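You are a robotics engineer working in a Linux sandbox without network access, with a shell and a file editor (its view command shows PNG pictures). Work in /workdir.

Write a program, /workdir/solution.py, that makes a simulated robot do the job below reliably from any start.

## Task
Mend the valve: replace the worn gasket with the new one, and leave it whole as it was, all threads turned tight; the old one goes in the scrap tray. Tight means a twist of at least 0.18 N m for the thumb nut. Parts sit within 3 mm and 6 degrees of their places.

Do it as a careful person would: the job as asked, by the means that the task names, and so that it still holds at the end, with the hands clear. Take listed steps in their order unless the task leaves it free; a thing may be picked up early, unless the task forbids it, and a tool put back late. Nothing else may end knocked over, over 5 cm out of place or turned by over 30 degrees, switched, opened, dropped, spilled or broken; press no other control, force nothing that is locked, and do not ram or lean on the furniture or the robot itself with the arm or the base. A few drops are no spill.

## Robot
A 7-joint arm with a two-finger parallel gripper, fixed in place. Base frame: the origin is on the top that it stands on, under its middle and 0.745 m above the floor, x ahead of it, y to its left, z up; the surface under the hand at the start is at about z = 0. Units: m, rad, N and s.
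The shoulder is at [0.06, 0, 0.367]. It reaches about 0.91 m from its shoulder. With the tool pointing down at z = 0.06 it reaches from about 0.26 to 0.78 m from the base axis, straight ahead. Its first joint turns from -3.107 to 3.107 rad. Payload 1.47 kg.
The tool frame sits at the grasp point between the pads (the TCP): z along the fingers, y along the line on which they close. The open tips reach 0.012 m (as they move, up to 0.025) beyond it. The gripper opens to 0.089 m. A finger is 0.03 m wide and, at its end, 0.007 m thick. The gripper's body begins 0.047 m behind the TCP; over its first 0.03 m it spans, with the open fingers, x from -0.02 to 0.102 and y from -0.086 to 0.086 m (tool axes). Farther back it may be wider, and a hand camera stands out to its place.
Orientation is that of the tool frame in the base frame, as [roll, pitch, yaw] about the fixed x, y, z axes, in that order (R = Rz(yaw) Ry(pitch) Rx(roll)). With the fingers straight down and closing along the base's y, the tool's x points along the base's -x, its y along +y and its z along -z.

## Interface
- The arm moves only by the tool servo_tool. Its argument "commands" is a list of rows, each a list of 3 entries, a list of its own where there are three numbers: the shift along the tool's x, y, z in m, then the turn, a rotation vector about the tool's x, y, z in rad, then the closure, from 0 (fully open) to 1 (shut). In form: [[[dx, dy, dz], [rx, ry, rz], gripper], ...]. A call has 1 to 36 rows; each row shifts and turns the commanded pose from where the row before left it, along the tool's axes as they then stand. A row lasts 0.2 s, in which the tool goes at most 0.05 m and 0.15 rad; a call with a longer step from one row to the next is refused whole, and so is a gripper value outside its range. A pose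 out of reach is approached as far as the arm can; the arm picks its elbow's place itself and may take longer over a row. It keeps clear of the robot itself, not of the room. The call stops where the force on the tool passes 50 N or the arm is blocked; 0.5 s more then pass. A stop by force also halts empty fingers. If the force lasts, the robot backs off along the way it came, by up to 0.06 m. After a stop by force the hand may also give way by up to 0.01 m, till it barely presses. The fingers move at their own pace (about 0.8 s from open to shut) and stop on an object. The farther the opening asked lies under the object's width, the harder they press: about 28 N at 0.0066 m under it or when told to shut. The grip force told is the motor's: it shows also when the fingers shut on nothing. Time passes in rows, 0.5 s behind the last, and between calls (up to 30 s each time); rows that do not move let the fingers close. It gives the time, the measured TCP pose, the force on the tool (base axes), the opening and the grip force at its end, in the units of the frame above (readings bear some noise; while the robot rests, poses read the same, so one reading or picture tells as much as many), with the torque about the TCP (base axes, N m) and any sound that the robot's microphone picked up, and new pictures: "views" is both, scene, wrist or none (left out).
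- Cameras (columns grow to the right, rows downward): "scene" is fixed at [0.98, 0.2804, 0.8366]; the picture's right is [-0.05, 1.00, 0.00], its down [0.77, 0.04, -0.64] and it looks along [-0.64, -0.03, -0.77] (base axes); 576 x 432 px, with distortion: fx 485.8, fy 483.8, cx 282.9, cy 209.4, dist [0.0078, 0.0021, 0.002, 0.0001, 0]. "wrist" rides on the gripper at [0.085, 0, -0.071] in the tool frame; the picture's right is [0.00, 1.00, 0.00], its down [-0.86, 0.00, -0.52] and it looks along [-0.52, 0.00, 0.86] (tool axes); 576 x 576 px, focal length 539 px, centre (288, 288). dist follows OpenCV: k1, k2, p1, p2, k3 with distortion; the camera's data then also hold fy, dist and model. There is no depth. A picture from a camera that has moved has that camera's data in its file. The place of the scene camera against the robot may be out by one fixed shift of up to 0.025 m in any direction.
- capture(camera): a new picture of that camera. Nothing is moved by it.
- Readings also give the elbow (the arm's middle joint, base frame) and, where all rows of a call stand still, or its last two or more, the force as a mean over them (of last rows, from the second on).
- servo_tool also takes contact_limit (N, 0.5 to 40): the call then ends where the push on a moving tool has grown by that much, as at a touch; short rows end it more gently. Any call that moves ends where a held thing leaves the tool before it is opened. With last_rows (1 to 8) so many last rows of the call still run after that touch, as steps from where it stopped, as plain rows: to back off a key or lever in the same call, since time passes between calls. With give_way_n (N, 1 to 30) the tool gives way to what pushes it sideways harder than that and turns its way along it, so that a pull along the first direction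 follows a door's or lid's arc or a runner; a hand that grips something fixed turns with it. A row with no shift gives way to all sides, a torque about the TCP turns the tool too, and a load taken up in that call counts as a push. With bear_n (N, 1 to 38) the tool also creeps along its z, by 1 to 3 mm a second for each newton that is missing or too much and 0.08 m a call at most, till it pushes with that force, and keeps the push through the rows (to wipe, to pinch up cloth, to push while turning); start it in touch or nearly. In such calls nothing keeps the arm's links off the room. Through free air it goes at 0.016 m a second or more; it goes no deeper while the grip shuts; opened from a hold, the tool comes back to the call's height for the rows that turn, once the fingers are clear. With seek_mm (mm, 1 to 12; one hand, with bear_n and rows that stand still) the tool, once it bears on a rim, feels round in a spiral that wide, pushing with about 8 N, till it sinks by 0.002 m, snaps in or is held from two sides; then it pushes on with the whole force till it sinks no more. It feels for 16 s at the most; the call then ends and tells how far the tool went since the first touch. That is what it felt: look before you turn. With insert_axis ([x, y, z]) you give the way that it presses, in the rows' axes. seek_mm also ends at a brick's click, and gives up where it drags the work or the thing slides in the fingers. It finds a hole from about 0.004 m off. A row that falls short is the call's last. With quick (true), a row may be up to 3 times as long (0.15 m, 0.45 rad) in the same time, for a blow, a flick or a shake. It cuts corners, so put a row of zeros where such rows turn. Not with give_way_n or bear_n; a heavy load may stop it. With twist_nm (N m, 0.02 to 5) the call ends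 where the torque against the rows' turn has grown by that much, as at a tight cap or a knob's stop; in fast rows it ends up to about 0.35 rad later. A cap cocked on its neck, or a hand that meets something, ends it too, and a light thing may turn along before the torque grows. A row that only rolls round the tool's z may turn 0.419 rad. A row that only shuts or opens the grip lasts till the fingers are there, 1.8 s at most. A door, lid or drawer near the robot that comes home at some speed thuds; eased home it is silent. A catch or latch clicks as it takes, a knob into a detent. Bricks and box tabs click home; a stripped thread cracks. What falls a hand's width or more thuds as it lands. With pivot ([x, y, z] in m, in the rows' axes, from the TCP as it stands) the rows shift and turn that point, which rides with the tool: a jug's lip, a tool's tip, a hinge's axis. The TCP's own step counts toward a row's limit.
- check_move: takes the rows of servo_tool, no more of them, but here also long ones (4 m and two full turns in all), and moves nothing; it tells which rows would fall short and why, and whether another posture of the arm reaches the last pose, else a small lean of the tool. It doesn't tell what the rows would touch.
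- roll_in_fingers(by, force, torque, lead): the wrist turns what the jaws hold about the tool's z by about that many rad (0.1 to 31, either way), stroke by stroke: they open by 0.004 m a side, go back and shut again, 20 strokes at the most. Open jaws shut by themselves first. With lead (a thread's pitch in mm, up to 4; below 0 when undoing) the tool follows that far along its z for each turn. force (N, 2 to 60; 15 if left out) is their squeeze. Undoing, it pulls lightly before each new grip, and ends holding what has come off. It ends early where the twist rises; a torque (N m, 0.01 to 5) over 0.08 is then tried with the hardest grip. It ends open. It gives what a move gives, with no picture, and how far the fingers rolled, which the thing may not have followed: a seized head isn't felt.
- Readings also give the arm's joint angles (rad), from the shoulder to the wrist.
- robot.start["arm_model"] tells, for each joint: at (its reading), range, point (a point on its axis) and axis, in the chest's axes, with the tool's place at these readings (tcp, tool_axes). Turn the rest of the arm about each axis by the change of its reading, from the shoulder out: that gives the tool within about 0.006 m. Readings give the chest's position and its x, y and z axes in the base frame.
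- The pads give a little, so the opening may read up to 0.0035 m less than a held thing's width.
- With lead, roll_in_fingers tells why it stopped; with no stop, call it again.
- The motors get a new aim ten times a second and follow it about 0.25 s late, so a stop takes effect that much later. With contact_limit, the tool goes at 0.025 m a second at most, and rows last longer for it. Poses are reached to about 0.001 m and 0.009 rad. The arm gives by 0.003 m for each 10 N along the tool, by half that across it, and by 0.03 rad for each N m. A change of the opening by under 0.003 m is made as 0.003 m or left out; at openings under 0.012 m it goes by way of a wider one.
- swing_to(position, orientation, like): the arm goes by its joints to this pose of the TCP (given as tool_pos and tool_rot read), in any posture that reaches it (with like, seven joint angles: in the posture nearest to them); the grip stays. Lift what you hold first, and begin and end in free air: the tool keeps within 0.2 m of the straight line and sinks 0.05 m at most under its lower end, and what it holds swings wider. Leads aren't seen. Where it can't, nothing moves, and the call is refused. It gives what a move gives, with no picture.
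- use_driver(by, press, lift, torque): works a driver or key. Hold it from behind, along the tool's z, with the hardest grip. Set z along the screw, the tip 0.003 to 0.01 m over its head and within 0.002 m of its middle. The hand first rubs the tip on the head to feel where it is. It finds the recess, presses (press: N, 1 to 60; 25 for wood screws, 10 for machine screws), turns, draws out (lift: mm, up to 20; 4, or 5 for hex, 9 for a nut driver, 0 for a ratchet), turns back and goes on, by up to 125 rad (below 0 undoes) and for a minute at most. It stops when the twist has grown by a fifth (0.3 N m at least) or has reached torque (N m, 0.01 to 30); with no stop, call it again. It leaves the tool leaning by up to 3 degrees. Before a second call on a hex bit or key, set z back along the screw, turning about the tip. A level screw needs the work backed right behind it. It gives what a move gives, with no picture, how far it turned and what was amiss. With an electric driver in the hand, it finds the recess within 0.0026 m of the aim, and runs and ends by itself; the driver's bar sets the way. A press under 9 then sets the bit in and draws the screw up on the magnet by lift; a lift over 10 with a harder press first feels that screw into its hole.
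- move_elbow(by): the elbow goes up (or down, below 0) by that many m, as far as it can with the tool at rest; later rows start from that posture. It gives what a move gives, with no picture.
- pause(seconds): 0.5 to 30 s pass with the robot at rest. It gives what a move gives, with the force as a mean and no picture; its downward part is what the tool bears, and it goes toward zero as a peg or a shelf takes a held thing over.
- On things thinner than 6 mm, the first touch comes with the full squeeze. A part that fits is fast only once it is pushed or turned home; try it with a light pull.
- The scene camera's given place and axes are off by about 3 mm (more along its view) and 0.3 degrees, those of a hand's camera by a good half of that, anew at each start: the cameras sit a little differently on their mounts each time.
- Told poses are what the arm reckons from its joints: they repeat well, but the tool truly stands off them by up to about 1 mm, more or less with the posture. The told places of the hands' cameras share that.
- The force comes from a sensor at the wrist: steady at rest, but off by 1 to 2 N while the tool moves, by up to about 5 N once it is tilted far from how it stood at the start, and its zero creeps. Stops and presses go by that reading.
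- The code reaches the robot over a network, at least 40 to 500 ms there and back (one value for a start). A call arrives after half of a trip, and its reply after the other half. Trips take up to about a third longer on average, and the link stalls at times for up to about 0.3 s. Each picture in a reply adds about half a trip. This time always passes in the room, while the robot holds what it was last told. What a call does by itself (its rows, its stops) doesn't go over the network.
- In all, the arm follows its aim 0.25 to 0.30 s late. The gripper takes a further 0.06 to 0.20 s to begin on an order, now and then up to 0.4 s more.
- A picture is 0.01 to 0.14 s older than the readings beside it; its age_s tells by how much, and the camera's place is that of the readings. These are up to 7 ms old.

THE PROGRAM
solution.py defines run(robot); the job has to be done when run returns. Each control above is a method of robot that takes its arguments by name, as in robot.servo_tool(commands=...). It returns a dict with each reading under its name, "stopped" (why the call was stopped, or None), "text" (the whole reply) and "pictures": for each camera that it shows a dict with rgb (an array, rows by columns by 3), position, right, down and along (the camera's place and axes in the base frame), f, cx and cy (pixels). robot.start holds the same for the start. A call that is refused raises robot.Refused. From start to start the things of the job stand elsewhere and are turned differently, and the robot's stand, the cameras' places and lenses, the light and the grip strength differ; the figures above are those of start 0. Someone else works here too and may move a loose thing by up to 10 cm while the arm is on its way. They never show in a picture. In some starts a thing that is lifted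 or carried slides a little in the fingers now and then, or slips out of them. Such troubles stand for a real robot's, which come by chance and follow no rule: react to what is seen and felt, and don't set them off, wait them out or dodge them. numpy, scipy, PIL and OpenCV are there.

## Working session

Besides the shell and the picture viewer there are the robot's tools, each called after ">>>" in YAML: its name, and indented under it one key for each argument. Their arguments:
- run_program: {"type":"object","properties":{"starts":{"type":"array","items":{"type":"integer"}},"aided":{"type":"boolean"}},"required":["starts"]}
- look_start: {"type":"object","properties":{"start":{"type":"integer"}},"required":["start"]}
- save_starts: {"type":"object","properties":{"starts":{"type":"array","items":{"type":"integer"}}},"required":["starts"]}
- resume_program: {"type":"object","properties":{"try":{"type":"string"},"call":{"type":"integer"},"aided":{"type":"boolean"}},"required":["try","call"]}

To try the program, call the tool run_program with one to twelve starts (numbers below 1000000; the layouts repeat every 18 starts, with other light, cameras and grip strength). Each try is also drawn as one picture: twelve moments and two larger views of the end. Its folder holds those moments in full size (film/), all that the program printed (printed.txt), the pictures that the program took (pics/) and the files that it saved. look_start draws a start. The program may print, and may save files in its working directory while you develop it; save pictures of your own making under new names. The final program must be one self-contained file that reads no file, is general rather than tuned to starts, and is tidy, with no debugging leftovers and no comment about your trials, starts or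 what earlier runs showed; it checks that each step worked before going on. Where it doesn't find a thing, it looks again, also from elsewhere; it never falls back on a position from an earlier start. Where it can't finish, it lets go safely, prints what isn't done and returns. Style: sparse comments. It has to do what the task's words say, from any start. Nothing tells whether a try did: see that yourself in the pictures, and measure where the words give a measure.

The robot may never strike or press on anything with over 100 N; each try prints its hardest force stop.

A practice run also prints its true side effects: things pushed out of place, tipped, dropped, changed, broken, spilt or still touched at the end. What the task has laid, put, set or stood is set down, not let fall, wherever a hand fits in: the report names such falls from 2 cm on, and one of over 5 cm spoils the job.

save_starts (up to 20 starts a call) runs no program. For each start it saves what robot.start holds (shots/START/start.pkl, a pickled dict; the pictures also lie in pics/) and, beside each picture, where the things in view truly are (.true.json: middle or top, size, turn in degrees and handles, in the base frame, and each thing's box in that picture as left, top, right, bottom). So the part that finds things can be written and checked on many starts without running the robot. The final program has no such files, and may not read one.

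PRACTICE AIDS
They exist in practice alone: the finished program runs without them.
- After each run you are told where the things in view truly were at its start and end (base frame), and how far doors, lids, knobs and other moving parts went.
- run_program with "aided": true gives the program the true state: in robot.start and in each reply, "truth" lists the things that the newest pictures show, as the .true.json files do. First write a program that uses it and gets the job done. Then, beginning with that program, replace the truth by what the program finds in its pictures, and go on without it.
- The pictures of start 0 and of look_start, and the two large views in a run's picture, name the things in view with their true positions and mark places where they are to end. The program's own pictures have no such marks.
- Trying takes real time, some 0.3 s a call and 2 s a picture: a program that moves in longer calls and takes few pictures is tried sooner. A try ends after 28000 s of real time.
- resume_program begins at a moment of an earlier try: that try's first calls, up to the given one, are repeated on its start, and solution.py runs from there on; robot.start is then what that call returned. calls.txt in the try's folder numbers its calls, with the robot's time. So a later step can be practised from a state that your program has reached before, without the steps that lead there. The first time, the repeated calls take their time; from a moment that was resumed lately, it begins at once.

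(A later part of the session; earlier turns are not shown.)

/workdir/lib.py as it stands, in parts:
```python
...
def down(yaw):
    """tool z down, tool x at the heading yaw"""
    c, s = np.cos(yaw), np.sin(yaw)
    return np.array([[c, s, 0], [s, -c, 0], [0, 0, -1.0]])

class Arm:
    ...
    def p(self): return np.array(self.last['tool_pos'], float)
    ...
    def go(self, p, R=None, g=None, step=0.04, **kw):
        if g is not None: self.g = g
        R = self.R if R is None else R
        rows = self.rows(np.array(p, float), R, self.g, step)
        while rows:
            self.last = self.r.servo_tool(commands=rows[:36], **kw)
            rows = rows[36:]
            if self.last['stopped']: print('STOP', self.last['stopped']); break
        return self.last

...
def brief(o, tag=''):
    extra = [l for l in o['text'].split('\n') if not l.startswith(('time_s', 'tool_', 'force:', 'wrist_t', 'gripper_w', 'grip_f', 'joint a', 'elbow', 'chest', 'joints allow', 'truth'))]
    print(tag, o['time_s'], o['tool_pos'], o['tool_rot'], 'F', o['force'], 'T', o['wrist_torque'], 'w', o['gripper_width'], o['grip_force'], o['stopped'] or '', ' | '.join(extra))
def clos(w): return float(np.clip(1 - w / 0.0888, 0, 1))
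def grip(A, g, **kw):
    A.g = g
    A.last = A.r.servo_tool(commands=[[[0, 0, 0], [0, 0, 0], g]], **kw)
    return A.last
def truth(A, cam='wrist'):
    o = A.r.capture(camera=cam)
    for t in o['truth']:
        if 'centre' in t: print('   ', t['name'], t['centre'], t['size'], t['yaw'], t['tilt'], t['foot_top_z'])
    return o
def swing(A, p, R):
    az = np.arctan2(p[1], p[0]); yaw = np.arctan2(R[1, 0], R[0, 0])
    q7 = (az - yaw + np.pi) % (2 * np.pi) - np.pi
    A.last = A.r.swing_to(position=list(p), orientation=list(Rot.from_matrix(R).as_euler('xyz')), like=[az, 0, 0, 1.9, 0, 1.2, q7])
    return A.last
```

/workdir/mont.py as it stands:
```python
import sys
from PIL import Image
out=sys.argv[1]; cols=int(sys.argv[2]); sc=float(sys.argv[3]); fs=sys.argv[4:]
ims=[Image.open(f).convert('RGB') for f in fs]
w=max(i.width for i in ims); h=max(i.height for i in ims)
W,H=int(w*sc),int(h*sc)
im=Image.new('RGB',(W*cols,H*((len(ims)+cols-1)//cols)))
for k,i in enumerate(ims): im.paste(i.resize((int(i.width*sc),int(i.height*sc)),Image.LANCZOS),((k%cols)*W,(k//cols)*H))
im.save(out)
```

View /workdir/pics/m.png

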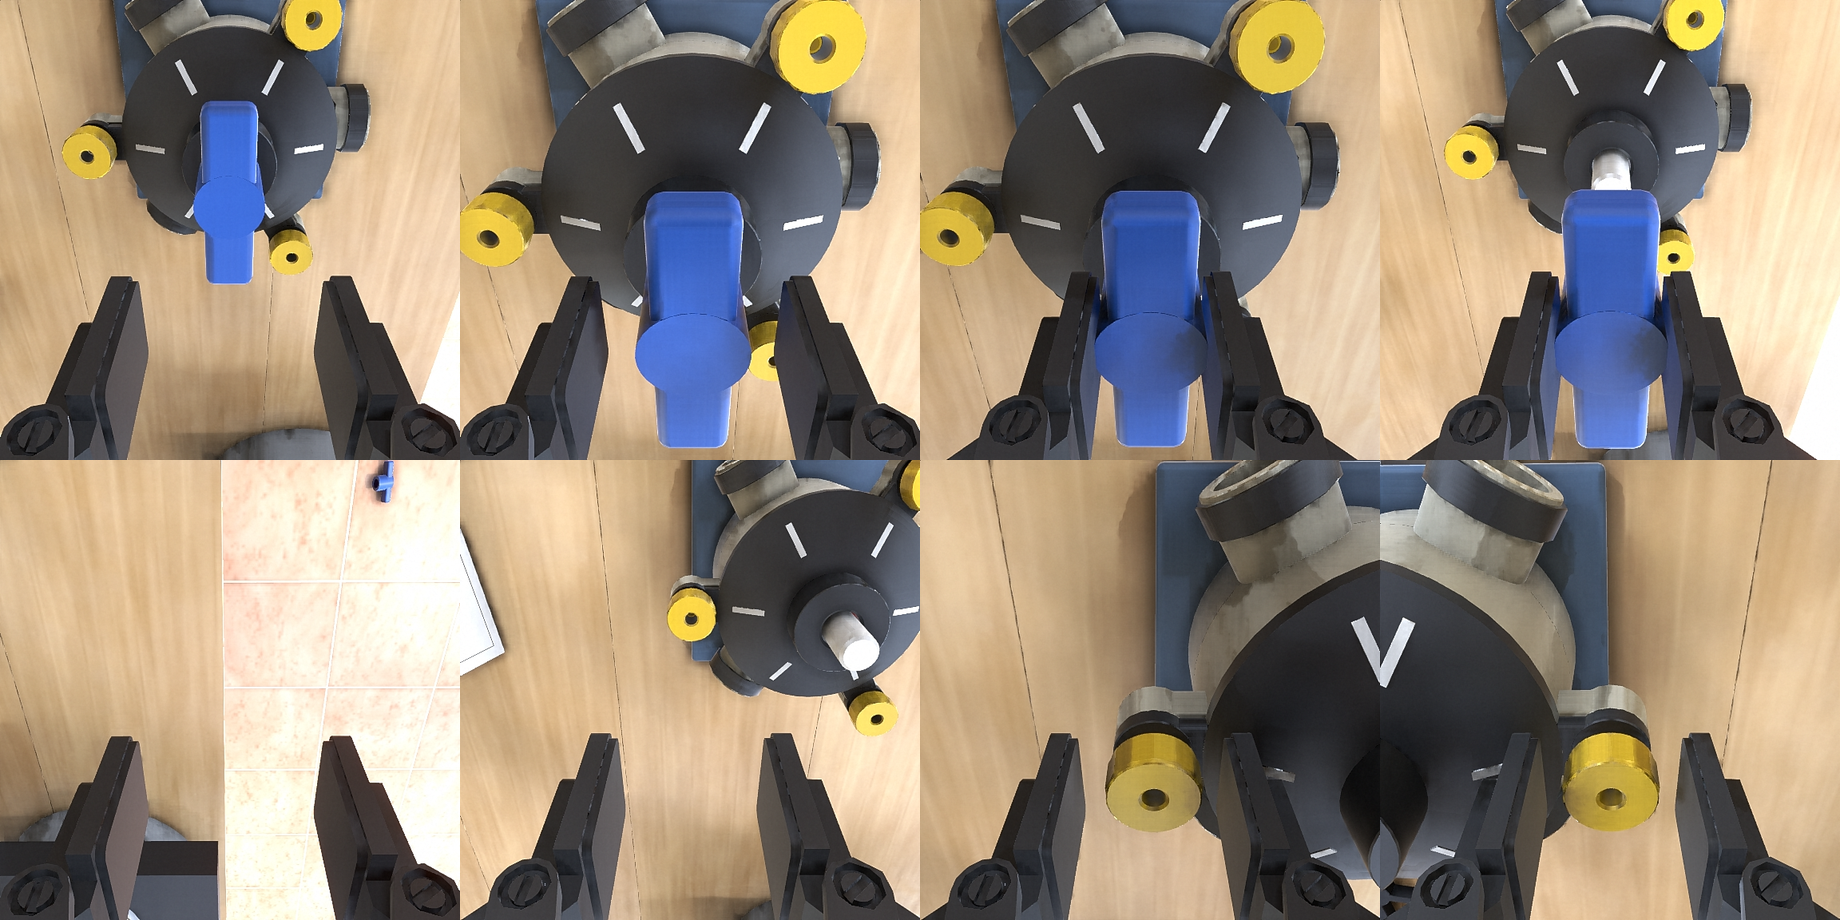

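```bash
cd /workdir; python3 - <<'EOF'
s=open('lib.py').read()
s=s.replace('''def truth(A, cam='wrist'):
    o = A.r.capture(camera=cam)
    for t in o['truth']:
        if 'centre' in t: print''','''def truth(A, only='', cam='wrist'):
    o = A.r.capture(camera=cam)
    for t in o['truth']:
        if 'centre' in t and only and any(k in t['name'] for k in only.split(',')): print''')
s=s.replace("o['stopped'] or '', ' | '.join(extra))","' | '.join(extra)[:250])")
s=s.replace("print('STOP', self.last['stopped']); ","")
open('lib.py','w').write(s)
EOF
cat > t1.py <<'EOF'
def run(robot):
    A = Arm(robot)
    C = np.array([0.5, 0.085, 0])
    Z = np.array([0, 0, 1.0])
    R = down(0)
    swing(A, C + 0.3 * Z, R)
    A.go(C + 0.25 * Z, R, clos(0.05))
    A.go(C + 0.17 * Z, R)
    grip(A, 1.0)
    A.go(C + 0.19 * Z, R, step=0.004)
    A.go(C + 0.23 * Z, R)
    P = np.array([0.33, 0.22, 0])
    A.go(P + 0.23 * Z, R)
    A.go(P + 0.06 * Z, R)
    brief(A.go(P + 0.03 * Z, R, contact_limit=4), 'down')
    grip(A, clos(0.05))
    A.go(P + 0.2 * Z, R)
    truth(A, 'handle')
    for k, a in enumerate([90, 210, 330]):
        N = C + 0.076 * np.array([np.cos(np.radians(a)), np.sin(np.radians(a)), 0])
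        swing(A, N + 0.2 * Z, R)
        A.go(N + 0.16 * Z, R, clos(0.04))
        A.go(N + 0.118 * Z, R)
        for j in range(4):
            A.last = robot.roll_in_fingers(by=-[12.56, 31, 31][k], force=30, torque=0.6, lead=-1.0); brief(A.last, 'roll')
            if A.last['gripper_width'] < 0.03: break
        truth(A, 'nut')
        A.g = 1.0
        brief(A.go([*A.p[:2], 0.2], A.R), 'lift')
        truth(A, 'nut')
        A.go(A.p, down(1.57 * np.sign(A.last['tool_rot'][2])))
        A.go(A.p, R)
        P = np.array([0.36 + 0.07 * k, -0.05, 0])
        A.go(P + 0.2 * Z, R)
        A.go(P + 0.05 * Z, R)
        brief(A.go(P + 0.02 * Z, R, contact_limit=4), 'down')
        grip(A, clos(0.04))
        A.go(P + 0.1 * Z, R)
        truth(A, 'nut')
        A.go(P + 0.2 * Z, R)
EOF
cat lib.py t1.py > solution.py
```

```text
(no output)
```

>>> run_program:
  starts: [15]
  aided: true

```text
start 15: the program ran to its end; ended at 618 s after 67 calls; force stops 0; side effects: none; picture: runs/006_start15/film.png
truly, at the start (base frame, m): new gasket middle [0.687, -0.006, 0.005], turned -159.0 degrees; valve lid middle [0.5, 0.099, 0.1], turned 0.0 degrees; thumb nut middle [0.5, 0.161, 0.095], turned 0.0 degrees; thumb nut middle [0.434, 0.047, 0.096], turned 0.0 degrees; thumb nut middle [0.566, 0.047, 0.096], turned 0.0 degrees; valve handle middle [0.5, 0.085, 0.145], turned 0.0 degrees; valve scrap top [0.865, 0.15, 0.004], turned 0.0 degrees
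truly, at the end (base frame, m): new gasket middle [0.687, -0.006, 0.005], turned -159.0 degrees; valve rotor middle [0.501, 0.085, 0.106], turned 0.0 degrees; valve lid middle [0.5, 0.099, 0.1], turned 0.0 degrees; thumb nut middle [0.5, 0.161, 0.102], turned -127.0 degrees; thumb nut middle [0.43, -0.05, 0.01], turned -1.0 degrees; thumb nut middle [0.566, 0.047, 0.102], turned 45.0 degrees; valve handle middle [0.33, 0.221, 0.018], turned 0.0 degrees; valve scrap top [0.865, 0.15, 0.004], turned 0.0 degrees; scrap tray middle [0.865, 0.15, 0.011], turned 0.0 degrees; leaflet middle [0.632, 0.429, 0.133], turned 6.0 degrees
5]
lift 416.7 [0.435, 0.0477, 0.2008] [-3.138, 0.002, 2.958] F [0.4, -0.2, 0.3] T [0.04, 0.06, 0.0] w 0.026 27.9 
    thumb nut [0.5, 0.161, 0.102] [0.026, 0.026, 0.019] -127.0 0 [0.092, 0.111]
    thumb nut [0.435, 0.047, 0.178] [0.026, 0.026, 0.019] 169.0 2 [0.168, 0.188]
    thumb nut [0.566, 0.047, 0.096] [0.026, 0.026, 0.019] 0.0 0 [0.086, 0.105]
down 427.4 [0.4295, -0.0496, 0.0315] [-3.141, -0.002, -0.003] F [0.1, 0.1, 0.8] T [-0.01, -0.02, 0.0] w 0.026 28.0 stopped in row 1: the force on the tool changed by as much as was asked; the commanded pose now lies on the row's line, as far along as the tool got
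    thumb nut [0.5, 0.161, 0.102] [0.026, 0.026, 0.019] -127.0 0 [0.092, 0.111]
    thumb nut [0.43, -0.05, 0.01] [0.026, 0.026, 0.019] -1.0 0 [0.0, 0.019]
    thumb nut [0.566, 0.047, 0.096] [0.026, 0.026, 0.019] 0.0 0 [0.086, 0.105]
roll 501.5 [0.5659, 0.0467, 0.121] [3.126, 0.007, -2.791] F [0.1, 0.3, -0.1] T [-0.04, 0.03, 0.0] w 0.0388 0.0 mean force: [-0.03, 0.23, -0.02] | fingers rolled: -16.057 | strokes: 6
roll 577.3 [0.5646, 0.0464, 0.1233] [3.131, 0.004, -2.781] F [-0.2, 0.2, 0.0] T [-0.03, -0.02, 0.0] w 0.0388 0.0 mean force: [-0.1, 0.19, -0.06] | fingers rolled: -15.708 | strokes: 6
roll 608.3 [0.5668, 0.0468, 0.1292] [3.136, -0.002, -2.782] F [0.5, 0.2, -0.2] T [-0.03, 0.09, -0.01] w 0.026 27.4 fingers rolled: -6.283 | strokes: 3 | stopped: it has come off its thread and is still held
    thumb nut [0.5, 0.161, 0.102] [0.026, 0.026, 0.019] -127.0 0 [0.092, 0.111]
    thumb nut [0.43, -0.05, 0.01] [0.026, 0.026, 0.019] -1.0 0 [0.0, 0.019]
    thumb nut [0.566, 0.047, 0.107] [0.026, 0.026, 0.019] 19.0 1 [0.097, 0.116]
lift 609.7 [0.5658, 0.0468, 0.1999] [3.134, -0.002, -2.782] F [0.1, -0.3, 0.0] T [0.03, 0.02, -0.01] w 0.026 28.3 
    thumb nut [0.5, 0.161, 0.102] [0.026, 0.026, 0.019] -127.0 0 [0.092, 0.111]
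    thumb nut [0.43, -0.05, 0.01] [0.026, 0.026, 0.019] -1.0 0 [0.0, 0.019]
    thumb nut [0.565, 0.047, 0.177] [0.026, 0.026, 0.019] 19.0 1 [0.168, 0.187]
down 615.1 [0.5656, 0.0473, 0.1994] [3.14, -0.005, -2.318] F [0.2, 0.3, -0.1] T [-0.05, 0.04, -0.01] w 0.026 27.8 out of reach, approached as far as the arm can: row 1 (row 1: joint 7 at its end (1 is at the shoulder); short by 0.013 m and 0.14 rad)
    thumb nut [0.5, 0.161, 0.102] [0.026, 0.026, 0.019] -127.0 0 [0.092, 0.111]
    thumb nut [0.43, -0.05, 0.01] [0.026, 0.026, 0.019] -1.0 0 [0.0, 0.019]
    thumb nut [0.566, 0.047, 0.102] [0.026, 0.026, 0.019] 45.0 0 [0.092, 0.111]
```

```bash
cd /workdir; d=$(ls -d runs/* | tail -1); cat $d/printed.txt | cut -c1-300 | head -32; tail -3 $d/calls.txt; python3 mont.py pics/m.png 5 0.65 $(ls $d/pics/*wrist.png | tail -10)
```

```text
down 15.4 [0.3293, 0.2209, 0.0428] [3.142, 0.002, 0.0] F [-0.2, 0.1, 0.1] T [-0.01, 0.01, 0.0] w 0.03 28.0 stopped in row 1: the force on the tool changed by as much as was asked; the commanded pose now lies on the row's line, as far along as the tool got
    valve handle [0.33, 0.221, 0.018] [0.084, 0.03, 0.035] 0.0 0 [0.0, 0.035]
roll 74.9 [0.5001, 0.161, 0.1206] [3.137, 0.0, 3.135] F [0.2, 0.4, -0.2] T [-0.06, 0.03, 0.0] w 0.0388 0.0 mean force: [0.13, 0.36, -0.14] | fingers rolled: -12.566 | strokes: 5
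roll 135.0 [0.4998, 0.1612, 0.123] [-3.14, -0.009, 3.133] F [0.1, 0.0, 0.2] T [0.01, 0.01, 0.0] w 0.0388 0.0 mean force: [0.11, -0.11, 0.01] | fingers rolled: -12.566 | strokes: 5
roll 195.2 [0.4999, 0.1616, 0.125] [-3.119, -0.005, 3.137] F [-0.2, -0.2, -0.1] T [0.03, -0.03, 0.0] w 0.0388 0.1 mean force: [-0.14, -0.06, 0.07] | fingers rolled: -12.566 | strokes: 5
roll 212.6 [0.5001, 0.1619, 0.1314] [-3.124, -0.017, -2.443] F [0.2, -0.1, -0.4] T [0.01, 0.03, 0.0] w 0.026 28.1 fingers rolled: -3.84 | strokes: 2 | stopped: it has come off its thread and is still held
    thumb nut [0.5, 0.161, 0.107] [0.026, 0.026, 0.019] -141.0 3 [0.097, 0.118]
    thumb nut [0.434, 0.047, 0.096] [0.026, 0.026, 0.019] 0.0 0 [0.086, 0.105]
    thumb nut [0.566, 0.047, 0.096] [0.026, 0.026, 0.019] 0.0 0 [0.086, 0.105]
lift 214.0 [0.4997, 0.1625, 0.1999] [-3.124, -0.017, -2.443] F [0.3, -0.1, -0.3] T [0.01, 0.04, 0.0] w 0.026 27.7 
    thumb nut [0.5, 0.162, 0.176] [0.026, 0.026, 0.019] -141.0 3 [0.165, 0.186]
    thumb nut [0.434, 0.047, 0.096] [0.026, 0.026, 0.019] 0.0 0 [0.086, 0.105]
    thumb nut [0.566, 0.047, 0.096] [0.026, 0.026, 0.019] 0.0 0 [0.086, 0.105]
down 219.5 [0.5005, 0.1619, 0.1995] [-3.133, -0.012, -2.002] F [-0.1, 0.1, -0.2] T [-0.02, -0.01, 0.0] w 0.026 28.1 out of reach, approached as far as the arm can: row 1 (row 1: joint 7 at its end (1 is at the shoulder); short by 0.021 m and 0.14 rad)
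    thumb nut [0.5, 0.161, 0.102] [0.026, 0.026, 0.019] -127.0 0 [0.092, 0.111]
    thumb nut [0.434, 0.047, 0.096] [0.026, 0.026, 0.019] 0.0 0 [0.086, 0.105]
    thumb nut [0.566, 0.047, 0.096] [0.026, 0.026, 0.019] 0.0 0 [0.086, 0.105]
roll 296.1 [0.4339, 0.0471, 0.1203] [-3.141, -0.007, 2.959] F [-0.1, 0.4, 0.2] T [-0.06, -0.01, -0.01] w 0.0388 0.0 mean force: [-0.04, 0.44, 0.03] | fingers rolled: -15.533 | strokes: 6
roll 370.4 [0.4348, 0.0472, 0.1228] [-3.124, 0.002, 2.958] F [-0.1, 0.0, 0.1] T [0.0, 0.0, 0.0] w 0.0388 0.0 mean force: [-0.19, -0.04, 0.02] | fingers rolled: -15.708 | strokes: 6
roll 415.3 [0.4343, 0.0473, 0.1291] [-3.138, 0.002, 2.958] F [0.1, -0.3, -0.1] T [0.05, 0.01, -0.01] w 0.026 28.5 fingers rolled: -9.425 | strokes: 4 | stopped: it has come off its thread and is still held
    thumb nut [0.5, 0.161, 0.102] [0.026, 0.026, 0.019] -127.0 0 [0.092, 0.111]
    thumb nut [0.434, 0.047, 0.107] [0.026, 0.026, 0.019] 169.0 2 [0.097, 0.117]
    thumb nut [0.566, 0.047, 0.096] [0.026, 0.026, 0.019] 0.0 0 [0.086, 0.105]
lift 416.7 [0.435, 0.0477, 0.2008] [-3.138, 0.002, 2.958] F [0.4, -0.2, 0.3] T [0.04, 0.06, 0.0] w 0.026 27.9 
    thumb nut [0.5, 0.161, 0.102] [0.026, 0.026, 0.019] -127.0 0 [0.092, 0.111]
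    thumb nut [0.435, 0.047, 0.178] [0.026, 0.026, 0.019] 169.0 2 [0.168, 0.188]
    thumb nut [0.566, 0.047, 0.096] [0.026, 0.026, 0.019] 0.0 0 [0.086, 0.105]
down 427.4 [0.4295, -0.0496, 0.0315] [-3.141, -0.002, -0.003] F [0.1, 0.1, 0.8] T [-0.01, -0.02, 0.0] w 0.026 28.0 stopped in row 1: the force on the tool changed by as much as was asked; the commanded pose now lies on the row's line, as far along as the tool got
    thumb nut [0.5, 0.161, 0.102] [0.026, 0.026, 0.019] -127.0 0 [0.092, 0.111]
    thumb nut [0.43, -0.05, 0.01] [0.026, 0.026, 0.019] -1.0 0 [0.0, 0.019]
    thumb nut [0.566, 0.047, 0.096] [0.026, 0.026, 0.019] 0.0 0 [0.086, 0.105]
roll 501.5 [0.5659, 0.0467, 0.121] [3.126, 0.007, -2.791] F [0.1, 0.3, -0.1] T [-0.04, 0.03, 0.0] w 0.0388 0.0 mean force: [-0.03, 0.23, -0.02] | fingers rolled: -16.057 | strokes: 6
65 617.1 s servo_tool
66 617.2 s capture
67 618.2 s servo_tool
```

View /workdir/pics/m.png

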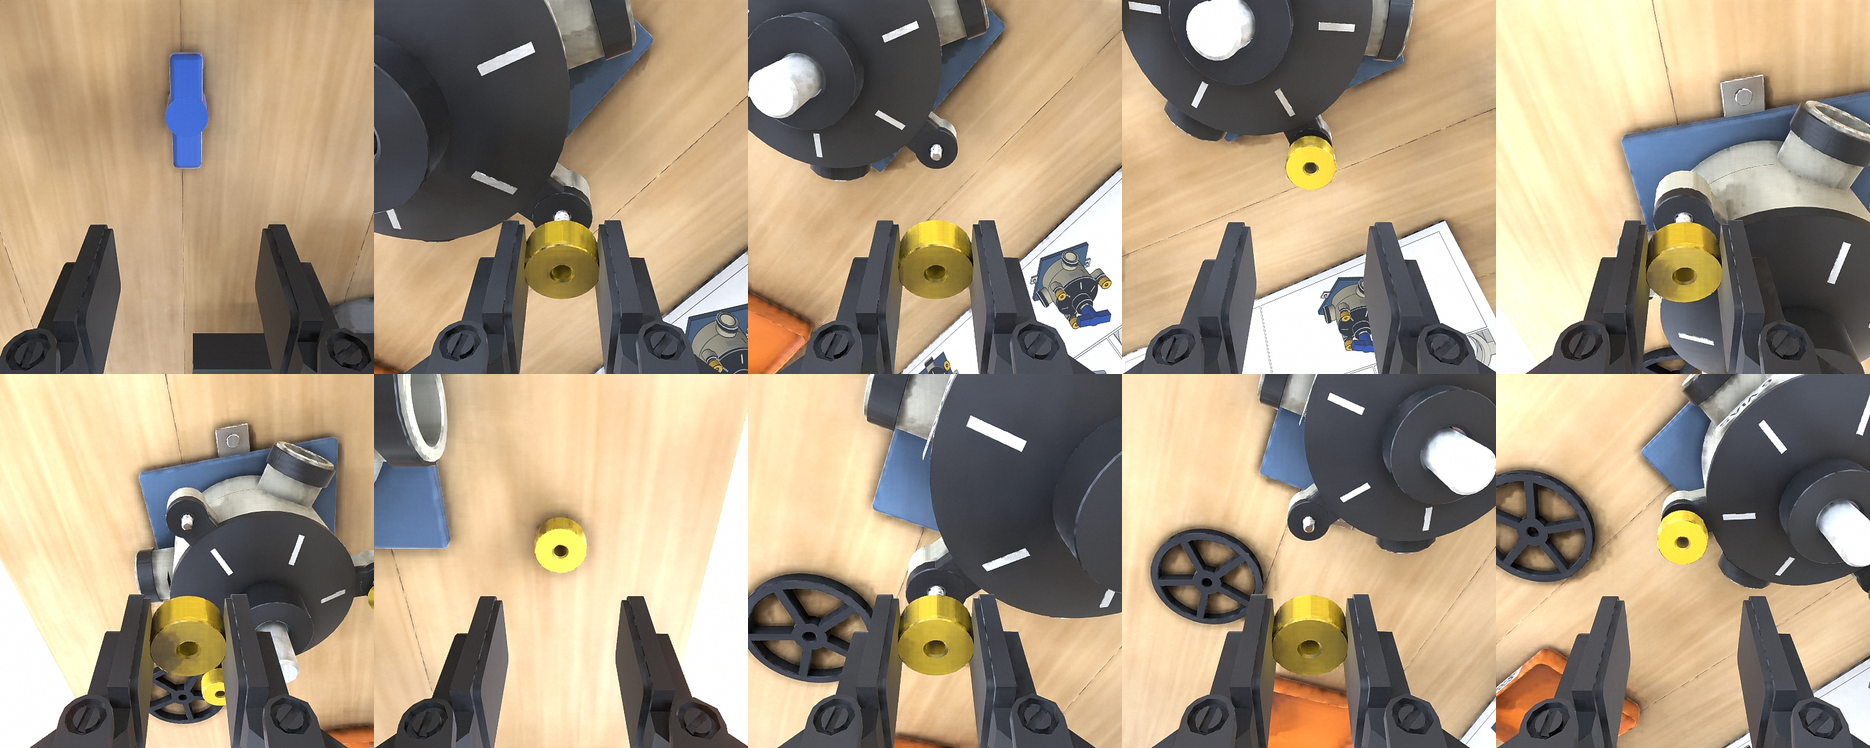

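```bash
cd /workdir; ls -ld --time-style=full-iso runs/*/solution.py runs/*/film.png | cut -c30-; cat > lib.py <<'EOF'
import numpy as np
from scipy.spatial.transform import Rotation as Rot
Z = np.array([0, 0, 1.0])
def wrap(a): return (a + np.pi) % (2 * np.pi) - np.pi
def rot(rpy): return Rot.from_euler('xyz', rpy).as_matrix()
def down(yaw, tilt=0.0):
    c, s = np.cos(yaw), np.sin(yaw)
    return np.array([[c, s, 0], [s, -c, 0], [0, 0, -1.0]]) @ Rot.from_rotvec([0, tilt, 0]).as_matrix()
def heading(R): return np.arctan2(R[0, 1], -R[1, 1])
def polar(r, a): return np.array([r * np.cos(a), r * np.sin(a), 0])
def clos(w): return float(np.clip(1 - w / 0.0888, 0, 1))

class Arm:
    def __init__(self, robot):
        self.r = robot
        self.last = robot.start
        self.g = 1.0 if self.last['grip_force'] > 10 else clos(self.last['gripper_width'])
    @property
    def p(self): return np.array(self.last['tool_pos'], float)
    @property
    def R(self): return rot(self.last['tool_rot'])
    @property
    def q(self): return self.last['joint angles']
    def rows(self, p, R, g, step=0.045):
        p0, R0 = self.p, self.R
        y0, y1 = heading(R0), heading(R)
        az0, az1 = np.arctan2(p0[1], p0[0]), np.arctan2(p[1], p[0])
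        dy = wrap(y1 - y0)
        q7 = self.q[6] + wrap(az1 - az0) - dy
        if abs(q7) > np.pi: dy += 2 * np.pi * np.sign(q7)
        l0 = Rot.from_matrix(down(y0).T @ R0).as_rotvec(); l1 = Rot.from_matrix(down(y1).T @ R).as_rotvec()
        n = int(max(1, np.ceil(np.linalg.norm(p - p0) / step), np.ceil((abs(dy) + np.linalg.norm(l1 - l0)) / 0.145)))
        rows, Rk = [], R0
        for k in range(1, n + 1):
            Rn = down(y0 + dy * k / n) @ Rot.from_rotvec(l0 + (l1 - l0) * k / n).as_matrix()
            rows.append([list(Rk.T @ (p - p0) / n), list(Rot.from_matrix(Rk.T @ Rn).as_rotvec()), g])
            Rk = Rn
        return rows
    def go(self, p, R=None, g=None, step=0.045, **kw):
        if g is not None: self.g = g
        R = self.R if R is None else R
        rows = self.rows(np.array(p, float), R, self.g, step)
        while rows:
            self.last = self.r.servo_tool(commands=rows[:36], **kw)
            rows = rows[36:]
            if self.last['stopped']: break
        return self.last

CAM = np.array([0.085, 0, -0.071])
ALONG = np.array([-0.517, 0, 0.856])
def view(tgt, yaw, d, tilt=0.0):
    R = down(yaw, tilt)
    return np.array(tgt) - R @ (CAM + ALONG * d), R
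def brief(o, tag=''):
    extra = [l for l in o['text'].split('\n') if not l.startswith(('time_s', 'tool_', 'force:', 'wrist_t', 'gripper_w', 'grip_f', 'joint a', 'elbow', 'chest', 'joints allow', 'truth'))]
    print(tag, o['time_s'], o['tool_pos'], o['tool_rot'], 'F', o['force'], 'T', o['wrist_torque'], 'w', o['gripper_width'], o['grip_force'], 'q7', o['joint angles'][6], ' | '.join(extra)[:70])
def grip(A, g, **kw):
    A.g = g
    A.last = A.r.servo_tool(commands=[[[0, 0, 0], [0, 0, 0], g]], **kw)
    return A.last
def truth(A, only='', cam='wrist'):
    o = A.r.capture(camera=cam)
    for t in o['truth']:
        if 'centre' in t and only and any(k in t['name'] for k in only.split(',')): print('   ', t['name'], t['centre'], t['size'], t['yaw'], t['tilt'], t['foot_top_z'])
    return o
def swing(A, p, R):
    az = np.arctan2(p[1], p[0])
    A.last = A.r.swing_to(position=list(p), orientation=list(Rot.from_matrix(R).as_euler('xyz')), like=[az, 0, 0, 1.9, 0, 1.2, wrap(az - heading(R))])
    return A.last
def spin(A, by, lead=0.001, g=None, rate=0.41, **kw):
    if g is not None: A.g = g
    n = int(np.ceil(abs(by) / rate))
    A.last = A.r.servo_tool(commands=[[[0, 0, lead * by / n / 6.283], [0, 0, by / n], A.g]] * n, **kw)
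    return A.last
EOF
cat > t1.py <<'EOF'
def run(robot):
    A = Arm(robot)
    C = np.array([0.5, 0.085, 0])
    R = down(0)
    for k, a in enumerate([90, 210, 330]):
        N = C + polar(0.076, np.radians(a))
        az = np.arctan2(N[1], N[0])
        swing(A, N + 0.2 * Z, down(az - 2.4))
        A.go(N + 0.16 * Z, None, clos(0.036))
        z = 0.118
        for j in range(10):
            A.go(N + z * Z, down(az - 2.4))
            brief(grip(A, 1.0), 'grip') if k == 0 else grip(A, 1.0)
            o = spin(A, -4.8)
            if k == 0: brief(o, 'spin'); print(A.q)
            z += 0.001 * 4.8 / 6.283
            if j >= 6:
                o = A.go(A.p + 0.004 * Z); brief(o, 'pull')
                if o['force'][2] > -3: break
                A.go([*N[:2], z])
            grip(A, clos(0.036))
            o = spin(A, 4.8, lead=0)
        truth(A, 'nut')
        A.go([*A.p[:2], 0.2], A.R)
        P = np.array([0.36 + 0.07 * k, -0.05, 0])
        A.go(P + 0.2 * Z, R)
        A.go(P + 0.05 * Z, R)
        brief(A.go(P + 0.02 * Z, R, contact_limit=4), 'down')
        grip(A, clos(0.04))
        A.go(P + 0.2 * Z, R)
    swing(A, C + 0.22 * Z, R)
    truth(A, 'nut,lid,rotor')
EOF
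cat lib.py t1.py > solution.py; head -14 runs/006_start15/calls.txt
```

```text
687 1970-01-01 00:00:00.000000000 +0000 runs/002_start15/film.png
691 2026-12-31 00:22:34.517153712 +0000 runs/002_start15/solution.py
992 1970-01-01 00:00:00.000000000 +0000 runs/003_start8/film.png
691 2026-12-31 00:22:59.381557507 +0000 runs/003_start8/solution.py
469 1970-01-01 00:00:00.000000000 +0000 runs/004_start15/film.png
299 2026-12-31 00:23:55.957689823 +0000 runs/004_start15/solution.py
856 1970-01-01 00:00:00.000000000 +0000 runs/005_start15/film.png
765 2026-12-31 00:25:15.444975817 +0000 runs/005_start15/solution.py
232 1970-01-01 00:00:00.000000000 +0000 runs/006_start15/film.png
227 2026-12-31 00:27:15.519576001 +0000 runs/006_start15/solution.py
1 3.4 s swing_to
2 4.5 s servo_tool
3 5.5 s servo_tool
4 7.4 s servo_tool
5 9.1 s servo_tool
6 10.0 s servo_tool
7 11.9 s servo_tool
8 13.6 s servo_tool
9 15.4 s servo_tool
10 16.7 s servo_tool
11 18.2 s servo_tool
12 18.4 s capture
13 20.4 s swing_to
14 21.5 s servo_tool
```

>>> resume_program:
  try: "runs/006_start15"
  call: 12
  aided: true

```text
start 15: the program ran to its end; ended at 304 s after 152 calls; force stops 0; side effects: none; picture: runs/007_start15/film.png
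truly, at the start (base frame, m): new gasket middle [0.687, -0.006, 0.005], turned -159.0 degrees; valve lid middle [0.5, 0.099, 0.1], turned 0.0 degrees; thumb nut middle [0.5, 0.161, 0.095], turned 0.0 degrees; thumb nut middle [0.434, 0.047, 0.096], turned 0.0 degrees; thumb nut middle [0.566, 0.047, 0.096], turned 0.0 degrees; valve handle middle [0.5, 0.085, 0.145], turned 0.0 degrees; valve scrap top [0.865, 0.15, 0.004], turned 0.0 degrees
truly, at the end (base frame, m): new gasket middle [0.687, -0.006, 0.005], turned -159.0 degrees; valve rotor middle [0.5, 0.085, 0.106], turned 0.0 degrees; valve lid middle [0.5, 0.099, 0.1], turned 0.0 degrees; thumb nut middle [0.359, -0.05, 0.01], turned -127.0 degrees; thumb nut middle [0.429, -0.05, 0.01], turned -111.0 degrees; thumb nut middle [0.501, -0.05, 0.01], turned -102.0 degrees; valve handle middle [0.33, 0.221, 0.018], turned 0.0 degrees; valve scrap top [0.865, 0.15, 0.004], turned 0.0 degrees; leaflet middle [0.632, 0.429, 0.133], turned 6.0 degrees; scrap tray middle [0.865, 0.15, 0.011], turned 0.0 degrees
256 27.8 q7 2.414 mean force: [-0.65, 0.67, 0.46]
spin 97.4 [0.4996, 0.1608, 0.1244] [3.137, 0.0, 2.716] F [-0.1, 1.2, 0.0] T [0.02, 0.01, 0.0] w 0.0256 28.5 q7 -1.941 
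[-0.454, 0.497, 0.791, 2.224, -0.6, 0.639, -1.941]
pull 98.4 [0.4996, 0.1606, 0.1287] [3.138, 0.002, 2.714] F [0.3, -0.3, -0.5] T [0.04, 0.04, 0.0] w 0.0256 27.9 q7 -1.946 
    thumb nut [0.5, 0.16, 0.106] [0.026, 0.026, 0.019] 28.0 0 [0.096, 0.115]
    thumb nut [0.434, 0.047, 0.096] [0.026, 0.026, 0.019] 0.0 0 [0.086, 0.105]
    thumb nut [0.566, 0.047, 0.096] [0.026, 0.026, 0.019] 0.0 0 [0.086, 0.105]
down 107.9 [0.36, -0.0504, 0.032] [3.14, 0.0, -0.002] F [-1.0, 0.3, 2.9] T [-0.02, 0.03, 0.0] w 0.0256 28.2 q7 0.745 stopped in row 1: the force on the tool changed by as much as was aske
pull 182.6 [0.434, 0.0469, 0.1236] [3.138, 0.0, 2.513] F [10.2, 3.6, -15.9] T [-0.07, -0.03, 0.01] w 0.0244 27.9 q7 -2.103 
pull 194.4 [0.4344, 0.047, 0.129] [3.141, 0.007, 2.512] F [0.1, 0.3, -0.4] T [-0.05, 0.02, 0.0] w 0.024 27.5 q7 -2.091 
    thumb nut [0.359, -0.05, 0.01] [0.026, 0.026, 0.019] -127.0 0 [0.0, 0.019]
    thumb nut [0.434, 0.047, 0.106] [0.026, 0.026, 0.019] 33.0 0 [0.096, 0.115]
    thumb nut [0.566, 0.047, 0.096] [0.026, 0.026, 0.019] 0.0 0 [0.086, 0.105]
down 203.3 [0.4297, -0.0498, 0.0325] [3.141, -0.002, -0.002] F [-0.4, 0.2, 0.8] T [0.0, -0.01, 0.0] w 0.024 28.1 q7 -1.052 stopped in row 1: the force on the tool changed by as much as was aske
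pull 278.2 [0.5663, 0.0466, 0.1235] [-3.138, 0.005, 2.484] F [3.6, 0.5, -8.1] T [-0.02, -0.15, 0.02] w 0.0248 27.8 q7 -2.042 
pull 290.1 [0.5659, 0.0474, 0.1284] [-3.138, 0.002, 2.491] F [0.0, 0.4, 0.1] T [-0.06, 0.01, -0.01] w 0.0252 27.8 q7 -2.058 
    thumb nut [0.359, -0.05, 0.01] [0.026, 0.026, 0.019] -127.0 0 [0.0, 0.019]
    thumb nut [0.429, -0.05, 0.01] [0.026, 0.026, 0.019] -111.0 0 [0.0, 0.019]
    thumb nut [0.566, 0.047, 0.106] [0.026, 0.026, 0.019] 41.0 0 [0.096, 0.115]
down 299.3 [0.5006, -0.0505, 0.032] [-3.14, 0.0, 0.0] F [0.0, 0.1, 0.7] T [-0.03, 0.03, 0.0] w 0.0252 28.0 q7 0.161 stopped in row 1: the force on the tool changed by as much as was aske
    valve rotor [0.5, 0.085, 0.106] [0.1, 0.1, 0.085] 0.0 0 [0.063, 0.148]
    valve lid [0.5, 0.099, 0.1] [0.156, 0.15, 0.04] 0.0 0 [0.08, 0.12]
    thumb nut [0.359, -0.05, 0.01] [0.026, 0.026, 0.019] -127.0 0 [0.0, 0.019]
    thumb nut [0.429, -0.05, 0.01] [0.026, 0.026, 0.019] -111.0 0 [0.0, 0.019]
    thumb nut [0.501, -0.05, 0.01] [0.026, 0.026, 0.019] -102.0 0 [0.0, 0.019]
```

```bash
cd /workdir; d=$(ls -d runs/* | tail -1); cat $d/printed.txt | cut -c1-200 | head -32; tail -3 $d/calls.txt
```

```text
grip 25.1 [0.5001, 0.1615, 0.1178] [-3.14, -0.002, -2.089] F [-0.3, -0.1, 0.1] T [0.04, 0.05, 0.02] w 0.0248 27.9 q7 2.403 mean force: [-0.18, -0.06, 0.11]
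spin 28.2 [0.5002, 0.1609, 0.1187] [3.142, 0.005, 2.716] F [2.3, -1.4, -1.2] T [0.05, -0.01, -0.03] w 0.024 28.2 q7 -1.911 
[-0.449, 0.518, 0.785, 2.218, -0.637, 0.637, -1.911]
grip 34.7 [0.4997, 0.1606, 0.1183] [3.14, 0.003, -2.079] F [0.0, 0.4, -0.2] T [-0.02, 0.05, 0.02] w 0.0248 28.1 q7 2.381 mean force: [0.07, 0.27, -0.19]
spin 37.8 [0.4997, 0.1611, 0.1192] [3.14, -0.002, 2.724] F [0.9, 3.6, -0.5] T [0.0, 0.28, -0.03] w 0.024 27.9 q7 -1.93 
[-0.454, 0.518, 0.791, 2.218, -0.628, 0.637, -1.93]
grip 44.2 [0.4999, 0.161, 0.1196] [3.14, -0.002, -2.086] F [1.6, -0.8, -0.3] T [-0.02, -0.02, -0.01] w 0.0248 28.2 q7 2.389 mean force: [0.95, -0.4, -0.38]
spin 47.3 [0.5003, 0.1612, 0.1204] [-3.14, -0.004, 2.716] F [0.6, -0.9, -2.4] T [0.03, -0.1, 0.02] w 0.0248 27.4 q7 -1.936 
[-0.438, 0.511, 0.778, 2.215, -0.607, 0.644, -1.936]
grip 53.9 [0.5003, 0.1616, 0.1198] [3.14, 0.002, -2.084] F [0.8, -0.3, -0.1] T [-0.02, 0.02, 0.0] w 0.0252 27.5 q7 2.379 mean force: [0.24, -0.09, 0.0]
spin 57.0 [0.5004, 0.1609, 0.1208] [3.142, 0.0, 2.718] F [-2.1, -2.3, -0.8] T [0.06, -0.06, -0.02] w 0.0252 27.5 q7 -1.922 
[-0.459, 0.52, 0.798, 2.213, -0.63, 0.648, -1.922]
grip 63.6 [0.5, 0.1611, 0.1212] [-3.142, -0.005, -2.079] F [-0.7, 0.6, 0.4] T [-0.02, -0.04, -0.01] w 0.0256 27.9 q7 2.402 mean force: [-0.42, 0.32, 0.26]
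spin 66.7 [0.5, 0.1612, 0.1219] [-3.138, 0.002, 2.718] F [0.0, 0.2, 0.0] T [-0.08, 0.04, -0.02] w 0.0256 28.0 q7 -1.929 
[-0.445, 0.508, 0.787, 2.217, -0.616, 0.648, -1.929]
grip 73.2 [0.4999, 0.1615, 0.1216] [-3.142, -0.007, -2.084] F [0.4, 0.5, 0.3] T [0.06, -0.01, 0.0] w 0.026 28.5 q7 2.402 mean force: [0.21, 0.13, 0.07]
spin 76.3 [0.5003, 0.161, 0.1224] [-3.138, 0.002, 2.716] F [0.7, -0.2, 0.0] T [-0.08, 0.02, 0.02] w 0.026 28.1 q7 -1.932 
[-0.438, 0.503, 0.78, 2.217, -0.609, 0.644, -1.932]
grip 82.7 [0.5, 0.1615, 0.1225] [3.14, 0.0, -2.081] F [0.7, -0.3, 0.0] T [-0.01, -0.02, -0.02] w 0.026 27.7 q7 2.388 mean force: [0.88, -0.34, -0.21]
spin 85.8 [0.5003, 0.1611, 0.1234] [3.142, 0.003, 2.721] F [1.2, -3.0, -1.6] T [0.01, -0.03, -0.02] w 0.026 27.7 q7 -1.941 
[-0.436, 0.496, 0.777, 2.22, -0.6, 0.639, -1.941]
pull 86.8 [0.5003, 0.1611, 0.1234] [-3.141, 0.005, 2.726] F [4.8, -1.5, -9.2] T [0.0, -0.13, -0.01] w 0.026 27.8 q7 -1.946 
grip 94.3 [0.4998, 0.1606, 0.1237] [-3.137, -0.001, -2.088] F [-1.4, 1.0, 0.6] T [0.0, 0.07, 0.0] w 0.0256 27.8 q7 2.414 mean force: [-0.65, 0.67, 0.46]
spin 97.4 [0.4996, 0.1608, 0.1244] [3.137, 0.0, 2.716] F [-0.1, 1.2, 0.0] T [0.02, 0.01, 0.0] w 0.0256 28.5 q7 -1.941 
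[-0.454, 0.497, 0.791, 2.224, -0.6, 0.639, -1.941]
pull 98.4 [0.4996, 0.1606, 0.1287] [3.138, 0.002, 2.714] F [0.3, -0.3, -0.5] T [0.04, 0.04, 0.0] w 0.0256 27.9 q7 -1.946 
    thumb nut [0.5, 0.16, 0.106] [0.026, 0.026, 0.019] 28.0 0 [0.096, 0.115]
    thumb nut [0.434, 0.047, 0.096] [0.026, 0.026, 0.019] 0.0 0 [0.086, 0.105]
    thumb nut [0.566, 0.047, 0.096] [0.026, 0.026, 0.019] 0.0 0 [0.086, 0.105]
down 107.9 [0.36, -0.0504, 0.032] [3.14, 0.0, -0.002] F [-1.0, 0.3, 2.9] T [-0.02, 0.03, 0.0] w 0.0256 28.2 q7 0.745 stopped in row 1: the force on the tool changed by as much as was aske
pull 182.6 [0.434, 0.0469, 0.1236] [3.138, 0.0, 2.513] F [10.2, 3.6, -15.9] T [-0.07, -0.03, 0.01] w 0.0244 27.9 q7 -2.103 
pull 194.4 [0.4344, 0.047, 0.129] [3.141, 0.007, 2.512] F [0.1, 0.3, -0.4] T [-0.05, 0.02, 0.0] w 0.024 27.5 q7 -2.091 
162 302.1 s servo_tool
163 303.8 s swing_to
164 303.9 s capture
```

```bash
cd /workdir; cat > t1.py <<'EOF'
def run(robot):
    A = Arm(robot)
    C = np.array([0.5, 0.085, 0])
    R = down(0)
    A.go(*view(C + 0.1 * Z, 0, 0.22, 0.54)); truth(A)
    A.go(*view(C + 0.1 * Z, 0, 0.24, -0.5)); truth(A)
    A.go(C + 0.2 * Z, R, clos(0.06))
    A.go(C + 0.13 * Z, R)
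    brief(grip(A, 1.0), 'grip')
    truth(A, 'lid')
    brief(A.go(C + 0.14 * Z, R, step=0.003), 'lift')
    brief(A.go(C + 0.22 * Z, R, step=0.01), 'lift')
    truth(A, 'lid,rotor,spring,washer')
    P = np.array([0.30, 0.05, 0])
    A.go(P + 0.22 * Z, R)
    A.go(P + 0.07 * Z, R)
    brief(A.go(P + 0.03 * Z, R, contact_limit=4), 'down')
    grip(A, clos(0.06))
    A.go(P + 0.22 * Z, R)
    truth(A, 'lid')
    A.go(C + 0.22 * Z, R)
    truth(A, 'rotor,spring,washer,gasket,seal,ring')
    A.go(*view(C + 0.1 * Z, 0, 0.24, -0.5)); print([t['name'] for t in truth(A)['truth']])
    A.go(C + 0.2 * Z, R, clos(0.04))
    A.go(C + 0.15 * Z, R)
    brief(grip(A, 1.0), 'grip')
    truth(A)
    brief(A.go(C + 0.16 * Z, R, step=0.003), 'lift')
    brief(A.go(C + 0.22 * Z, R, step=0.01), 'lift')
    truth(A, 'rotor,spring,washer,gasket')
    P = np.array([0.45, 0.27, 0])
    A.go(P + 0.22 * Z, R)
    A.go(P + 0.11 * Z, R)
    brief(A.go(P + 0.07 * Z, R, contact_limit=4), 'down')
    grip(A, clos(0.04))
    A.go(P + 0.16 * Z, R)
    truth(A, 'rotor,spring,washer')
    A.go(C + 0.18 * Z, R, 0)
    A.go(*view(C + 0.06 * Z, 0, 0.17, 0.54)); truth(A, 'gasket')
    A.go(*view(C + 0.06 * Z, 0, 0.17, 0)); truth(A)
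EOF
cat lib.py t1.py > solution.py
```

```text
(no output)
```

>>> resume_program:
  try: "runs/007_start15"
  call: 164
  aided: true

```text
start 15: the program ran to its end; ended at 352 s after 39 calls; force stops 0; side effects: none; picture: runs/008_start15/film.png
truly, at the start (base frame, m): new gasket middle [0.687, -0.006, 0.005], turned -159.0 degrees; valve lid middle [0.5, 0.099, 0.1], turned 0.0 degrees; thumb nut middle [0.5, 0.161, 0.095], turned 0.0 degrees; thumb nut middle [0.434, 0.047, 0.096], turned 0.0 degrees; thumb nut middle [0.566, 0.047, 0.096], turned 0.0 degrees; valve handle middle [0.5, 0.085, 0.145], turned 0.0 degrees; valve scrap top [0.865, 0.15, 0.004], turned 0.0 degrees
truly, at the end (base frame, m): new gasket middle [0.687, -0.006, 0.005], turned -159.0 degrees; valve rotor middle [0.45, 0.27, 0.043], turned 0.0 degrees; valve spring middle [0.449, 0.269, 0.021], turned 0.0 degrees; thrust washer middle [0.449, 0.269, 0.034], turned 0.0 degrees; valve lid middle [0.299, 0.064, 0.02], turned 0.0 degrees; thumb nut middle [0.359, -0.05, 0.01], turned -127.0 degrees; thumb nut middle [0.429, -0.05, 0.01], turned -111.0 degrees; thumb nut middle [0.501, -0.05, 0.01], turned -103.0 degrees; valve handle middle [0.33, 0.221, 0.018], turned 0.0 degrees; worn gasket middle [0.5, 0.085, 0.059], turned 0.0 degrees; valve scrap top [0.865, 0.15, 0.004], turned 0.0 degrees; leaflet middle [0.632, 0.432, 0.133], turned 5.0 degrees; scrap tray middle [0.865, 0.15, 0.011], turned 0.0 degrees
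.04, 0.06, 0.0] w 0.0456 27.8 q7 0.183 
lift 317.4 [0.5001, 0.0841, 0.2197] [-3.14, -0.001, 0.0] F [0.0, -0.3, -1.4] T [0.05, 0.0, -0.01] w 0.0456 27.9 q7 0.187 
    valve rotor [0.5, 0.085, 0.106] [0.1, 0.1, 0.085] 0.0 0 [0.063, 0.148]
    valve lid [0.5, 0.098, 0.189] [0.156, 0.15, 0.04] 0.0 0 [0.169, 0.209]
down 322.6 [0.3001, 0.0507, 0.0501] [3.141, 0.0, 0.0] F [0.2, 0.1, -1.3] T [-0.01, 0.01, -0.02] w 0.0456 28.3 q7 0.171 stopped in row 1: the force on the tool changed by as much as was aske
    valve lid [0.299, 0.064, 0.02] [0.156, 0.15, 0.04] 0.0 0 [0.0, 0.04]
    new gasket [0.687, -0.006, 0.005] [0.1, 0.095, 0.009] -159.0 0 [0.0, 0.009]
    valve rotor [0.5, 0.085, 0.106] [0.1, 0.1, 0.085] 0.0 0 [0.063, 0.148]
    valve spring [0.5, 0.084, 0.084] [0.031, 0.029, 0.02] 0.0 0 [0.074, 0.094]
    thrust washer [0.5, 0.084, 0.097] [0.034, 0.034, 0.006] 0.0 0 [0.094, 0.1]
    worn gasket [0.5, 0.085, 0.059] [0.1, 0.095, 0.009] 0.0 0 [0.054, 0.063]
['new gasket', 'valve rotor', 'valve spring', 'thrust washer', 'valve lid', 'thumb nut', 'thumb nut', 'thumb nut', 'valve handle', 'valve scrap', 'scrap tray', 'leaflet']
grip 333.4 [0.5004, 0.0851, 0.15] [-3.142, 0.007, 0.0] F [0.0, 0.0, 0.2] T [-0.02, -0.02, -0.02] w 0.018 28.2 q7 0.187 mean force: [-0.03, 0.05, 0.08]
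lift 335.2 [0.4996, 0.0849, 0.1603] [3.136, 0.002, 0.0] F [0.1, -0.2, -1.5] T [0.02, 0.02, 0.0] w 0.018 28.2 q7 0.197 
lift 337.2 [0.5002, 0.0846, 0.2206] [-3.138, -0.003, 0.0] F [0.0, 0.1, -1.7] T [-0.02, 0.02, 0.0] w 0.018 27.1 q7 0.185 
    new gasket [0.687, -0.006, 0.005] [0.1, 0.095, 0.009] -159.0 0 [0.0, 0.009]
    valve rotor [0.5, 0.085, 0.176] [0.1, 0.1, 0.085] 0.0 1 [0.133, 0.219]
    valve spring [0.5, 0.084, 0.155] [0.031, 0.029, 0.02] 0.0 1 [0.144, 0.165]
    thrust washer [0.5, 0.084, 0.168] [0.034, 0.034, 0.006] 0.0 1 [0.164, 0.171]
    worn gasket [0.5, 0.085, 0.059] [0.1, 0.095, 0.009] 0.0 0 [0.054, 0.063]
down 342.5 [0.45, 0.2699, 0.0871] [3.141, 0.002, 0.0] F [-0.2, 0.1, 0.2] T [-0.07, -0.06, 0.01] w 0.018 27.7 q7 0.7 stopped in row 1: the force on the tool changed by as much as was aske
    valve rotor [0.45, 0.27, 0.043] [0.1, 0.1, 0.085] 0.0 0 [0.0, 0.085]
    valve spring [0.449, 0.269, 0.021] [0.031, 0.029, 0.02] 0.0 0 [0.011, 0.031]
    thrust washer [0.449, 0.269, 0.034] [0.034, 0.034, 0.006] 0.0 0 [0.031, 0.037]
    new gasket [0.687, -0.006, 0.005] [0.1, 0.095, 0.009] -159.0 0 [0.0, 0.009]
    worn gasket [0.5, 0.085, 0.059] [0.1, 0.095, 0.009] 0.0 0 [0.054, 0.063]
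```

```bash
cd /workdir; d=$(ls -d runs/* | tail -1); cat $d/printed.txt | cut -c1-200 | head -12; tail -1 $d/calls.txt; python3 mont.py pics/m.png 4 0.85 $(ls $d/pics/*wrist.png | tail -12)
```

```text
grip 313.1 [0.5005, 0.0852, 0.1305] [3.141, 0.0, 0.0] F [0.7, 0.3, -0.2] T [-0.04, 0.1, -0.01] w 0.0456 27.9 q7 0.183 mean force: [-0.03, 0.09, 0.57]
    valve lid [0.5, 0.099, 0.1] [0.156, 0.15, 0.04] 0.0 0 [0.08, 0.12]
lift 314.9 [0.4998, 0.0846, 0.1399] [3.141, 0.0, 0.0] F [0.4, 0.4, -1.6] T [-0.04, 0.06, 0.0] w 0.0456 27.8 q7 0.183 
lift 317.4 [0.5001, 0.0841, 0.2197] [-3.14, -0.001, 0.0] F [0.0, -0.3, -1.4] T [0.05, 0.0, -0.01] w 0.0456 27.9 q7 0.187 
    valve rotor [0.5, 0.085, 0.106] [0.1, 0.1, 0.085] 0.0 0 [0.063, 0.148]
    valve lid [0.5, 0.098, 0.189] [0.156, 0.15, 0.04] 0.0 0 [0.169, 0.209]
down 322.6 [0.3001, 0.0507, 0.0501] [3.141, 0.0, 0.0] F [0.2, 0.1, -1.3] T [-0.01, 0.01, -0.02] w 0.0456 28.3 q7 0.171 stopped in row 1: the force on the tool changed by as much as was aske
    valve lid [0.299, 0.064, 0.02] [0.156, 0.15, 0.04] 0.0 0 [0.0, 0.04]
    new gasket [0.687, -0.006, 0.005] [0.1, 0.095, 0.009] -159.0 0 [0.0, 0.009]
    valve rotor [0.5, 0.085, 0.106] [0.1, 0.1, 0.085] 0.0 0 [0.063, 0.148]
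    valve spring [0.5, 0.084, 0.084] [0.031, 0.029, 0.02] 0.0 0 [0.074, 0.094]
    thrust washer [0.5, 0.084, 0.097] [0.034, 0.034, 0.006] 0.0 0 [0.094, 0.1]
203 351.8 s capture
```

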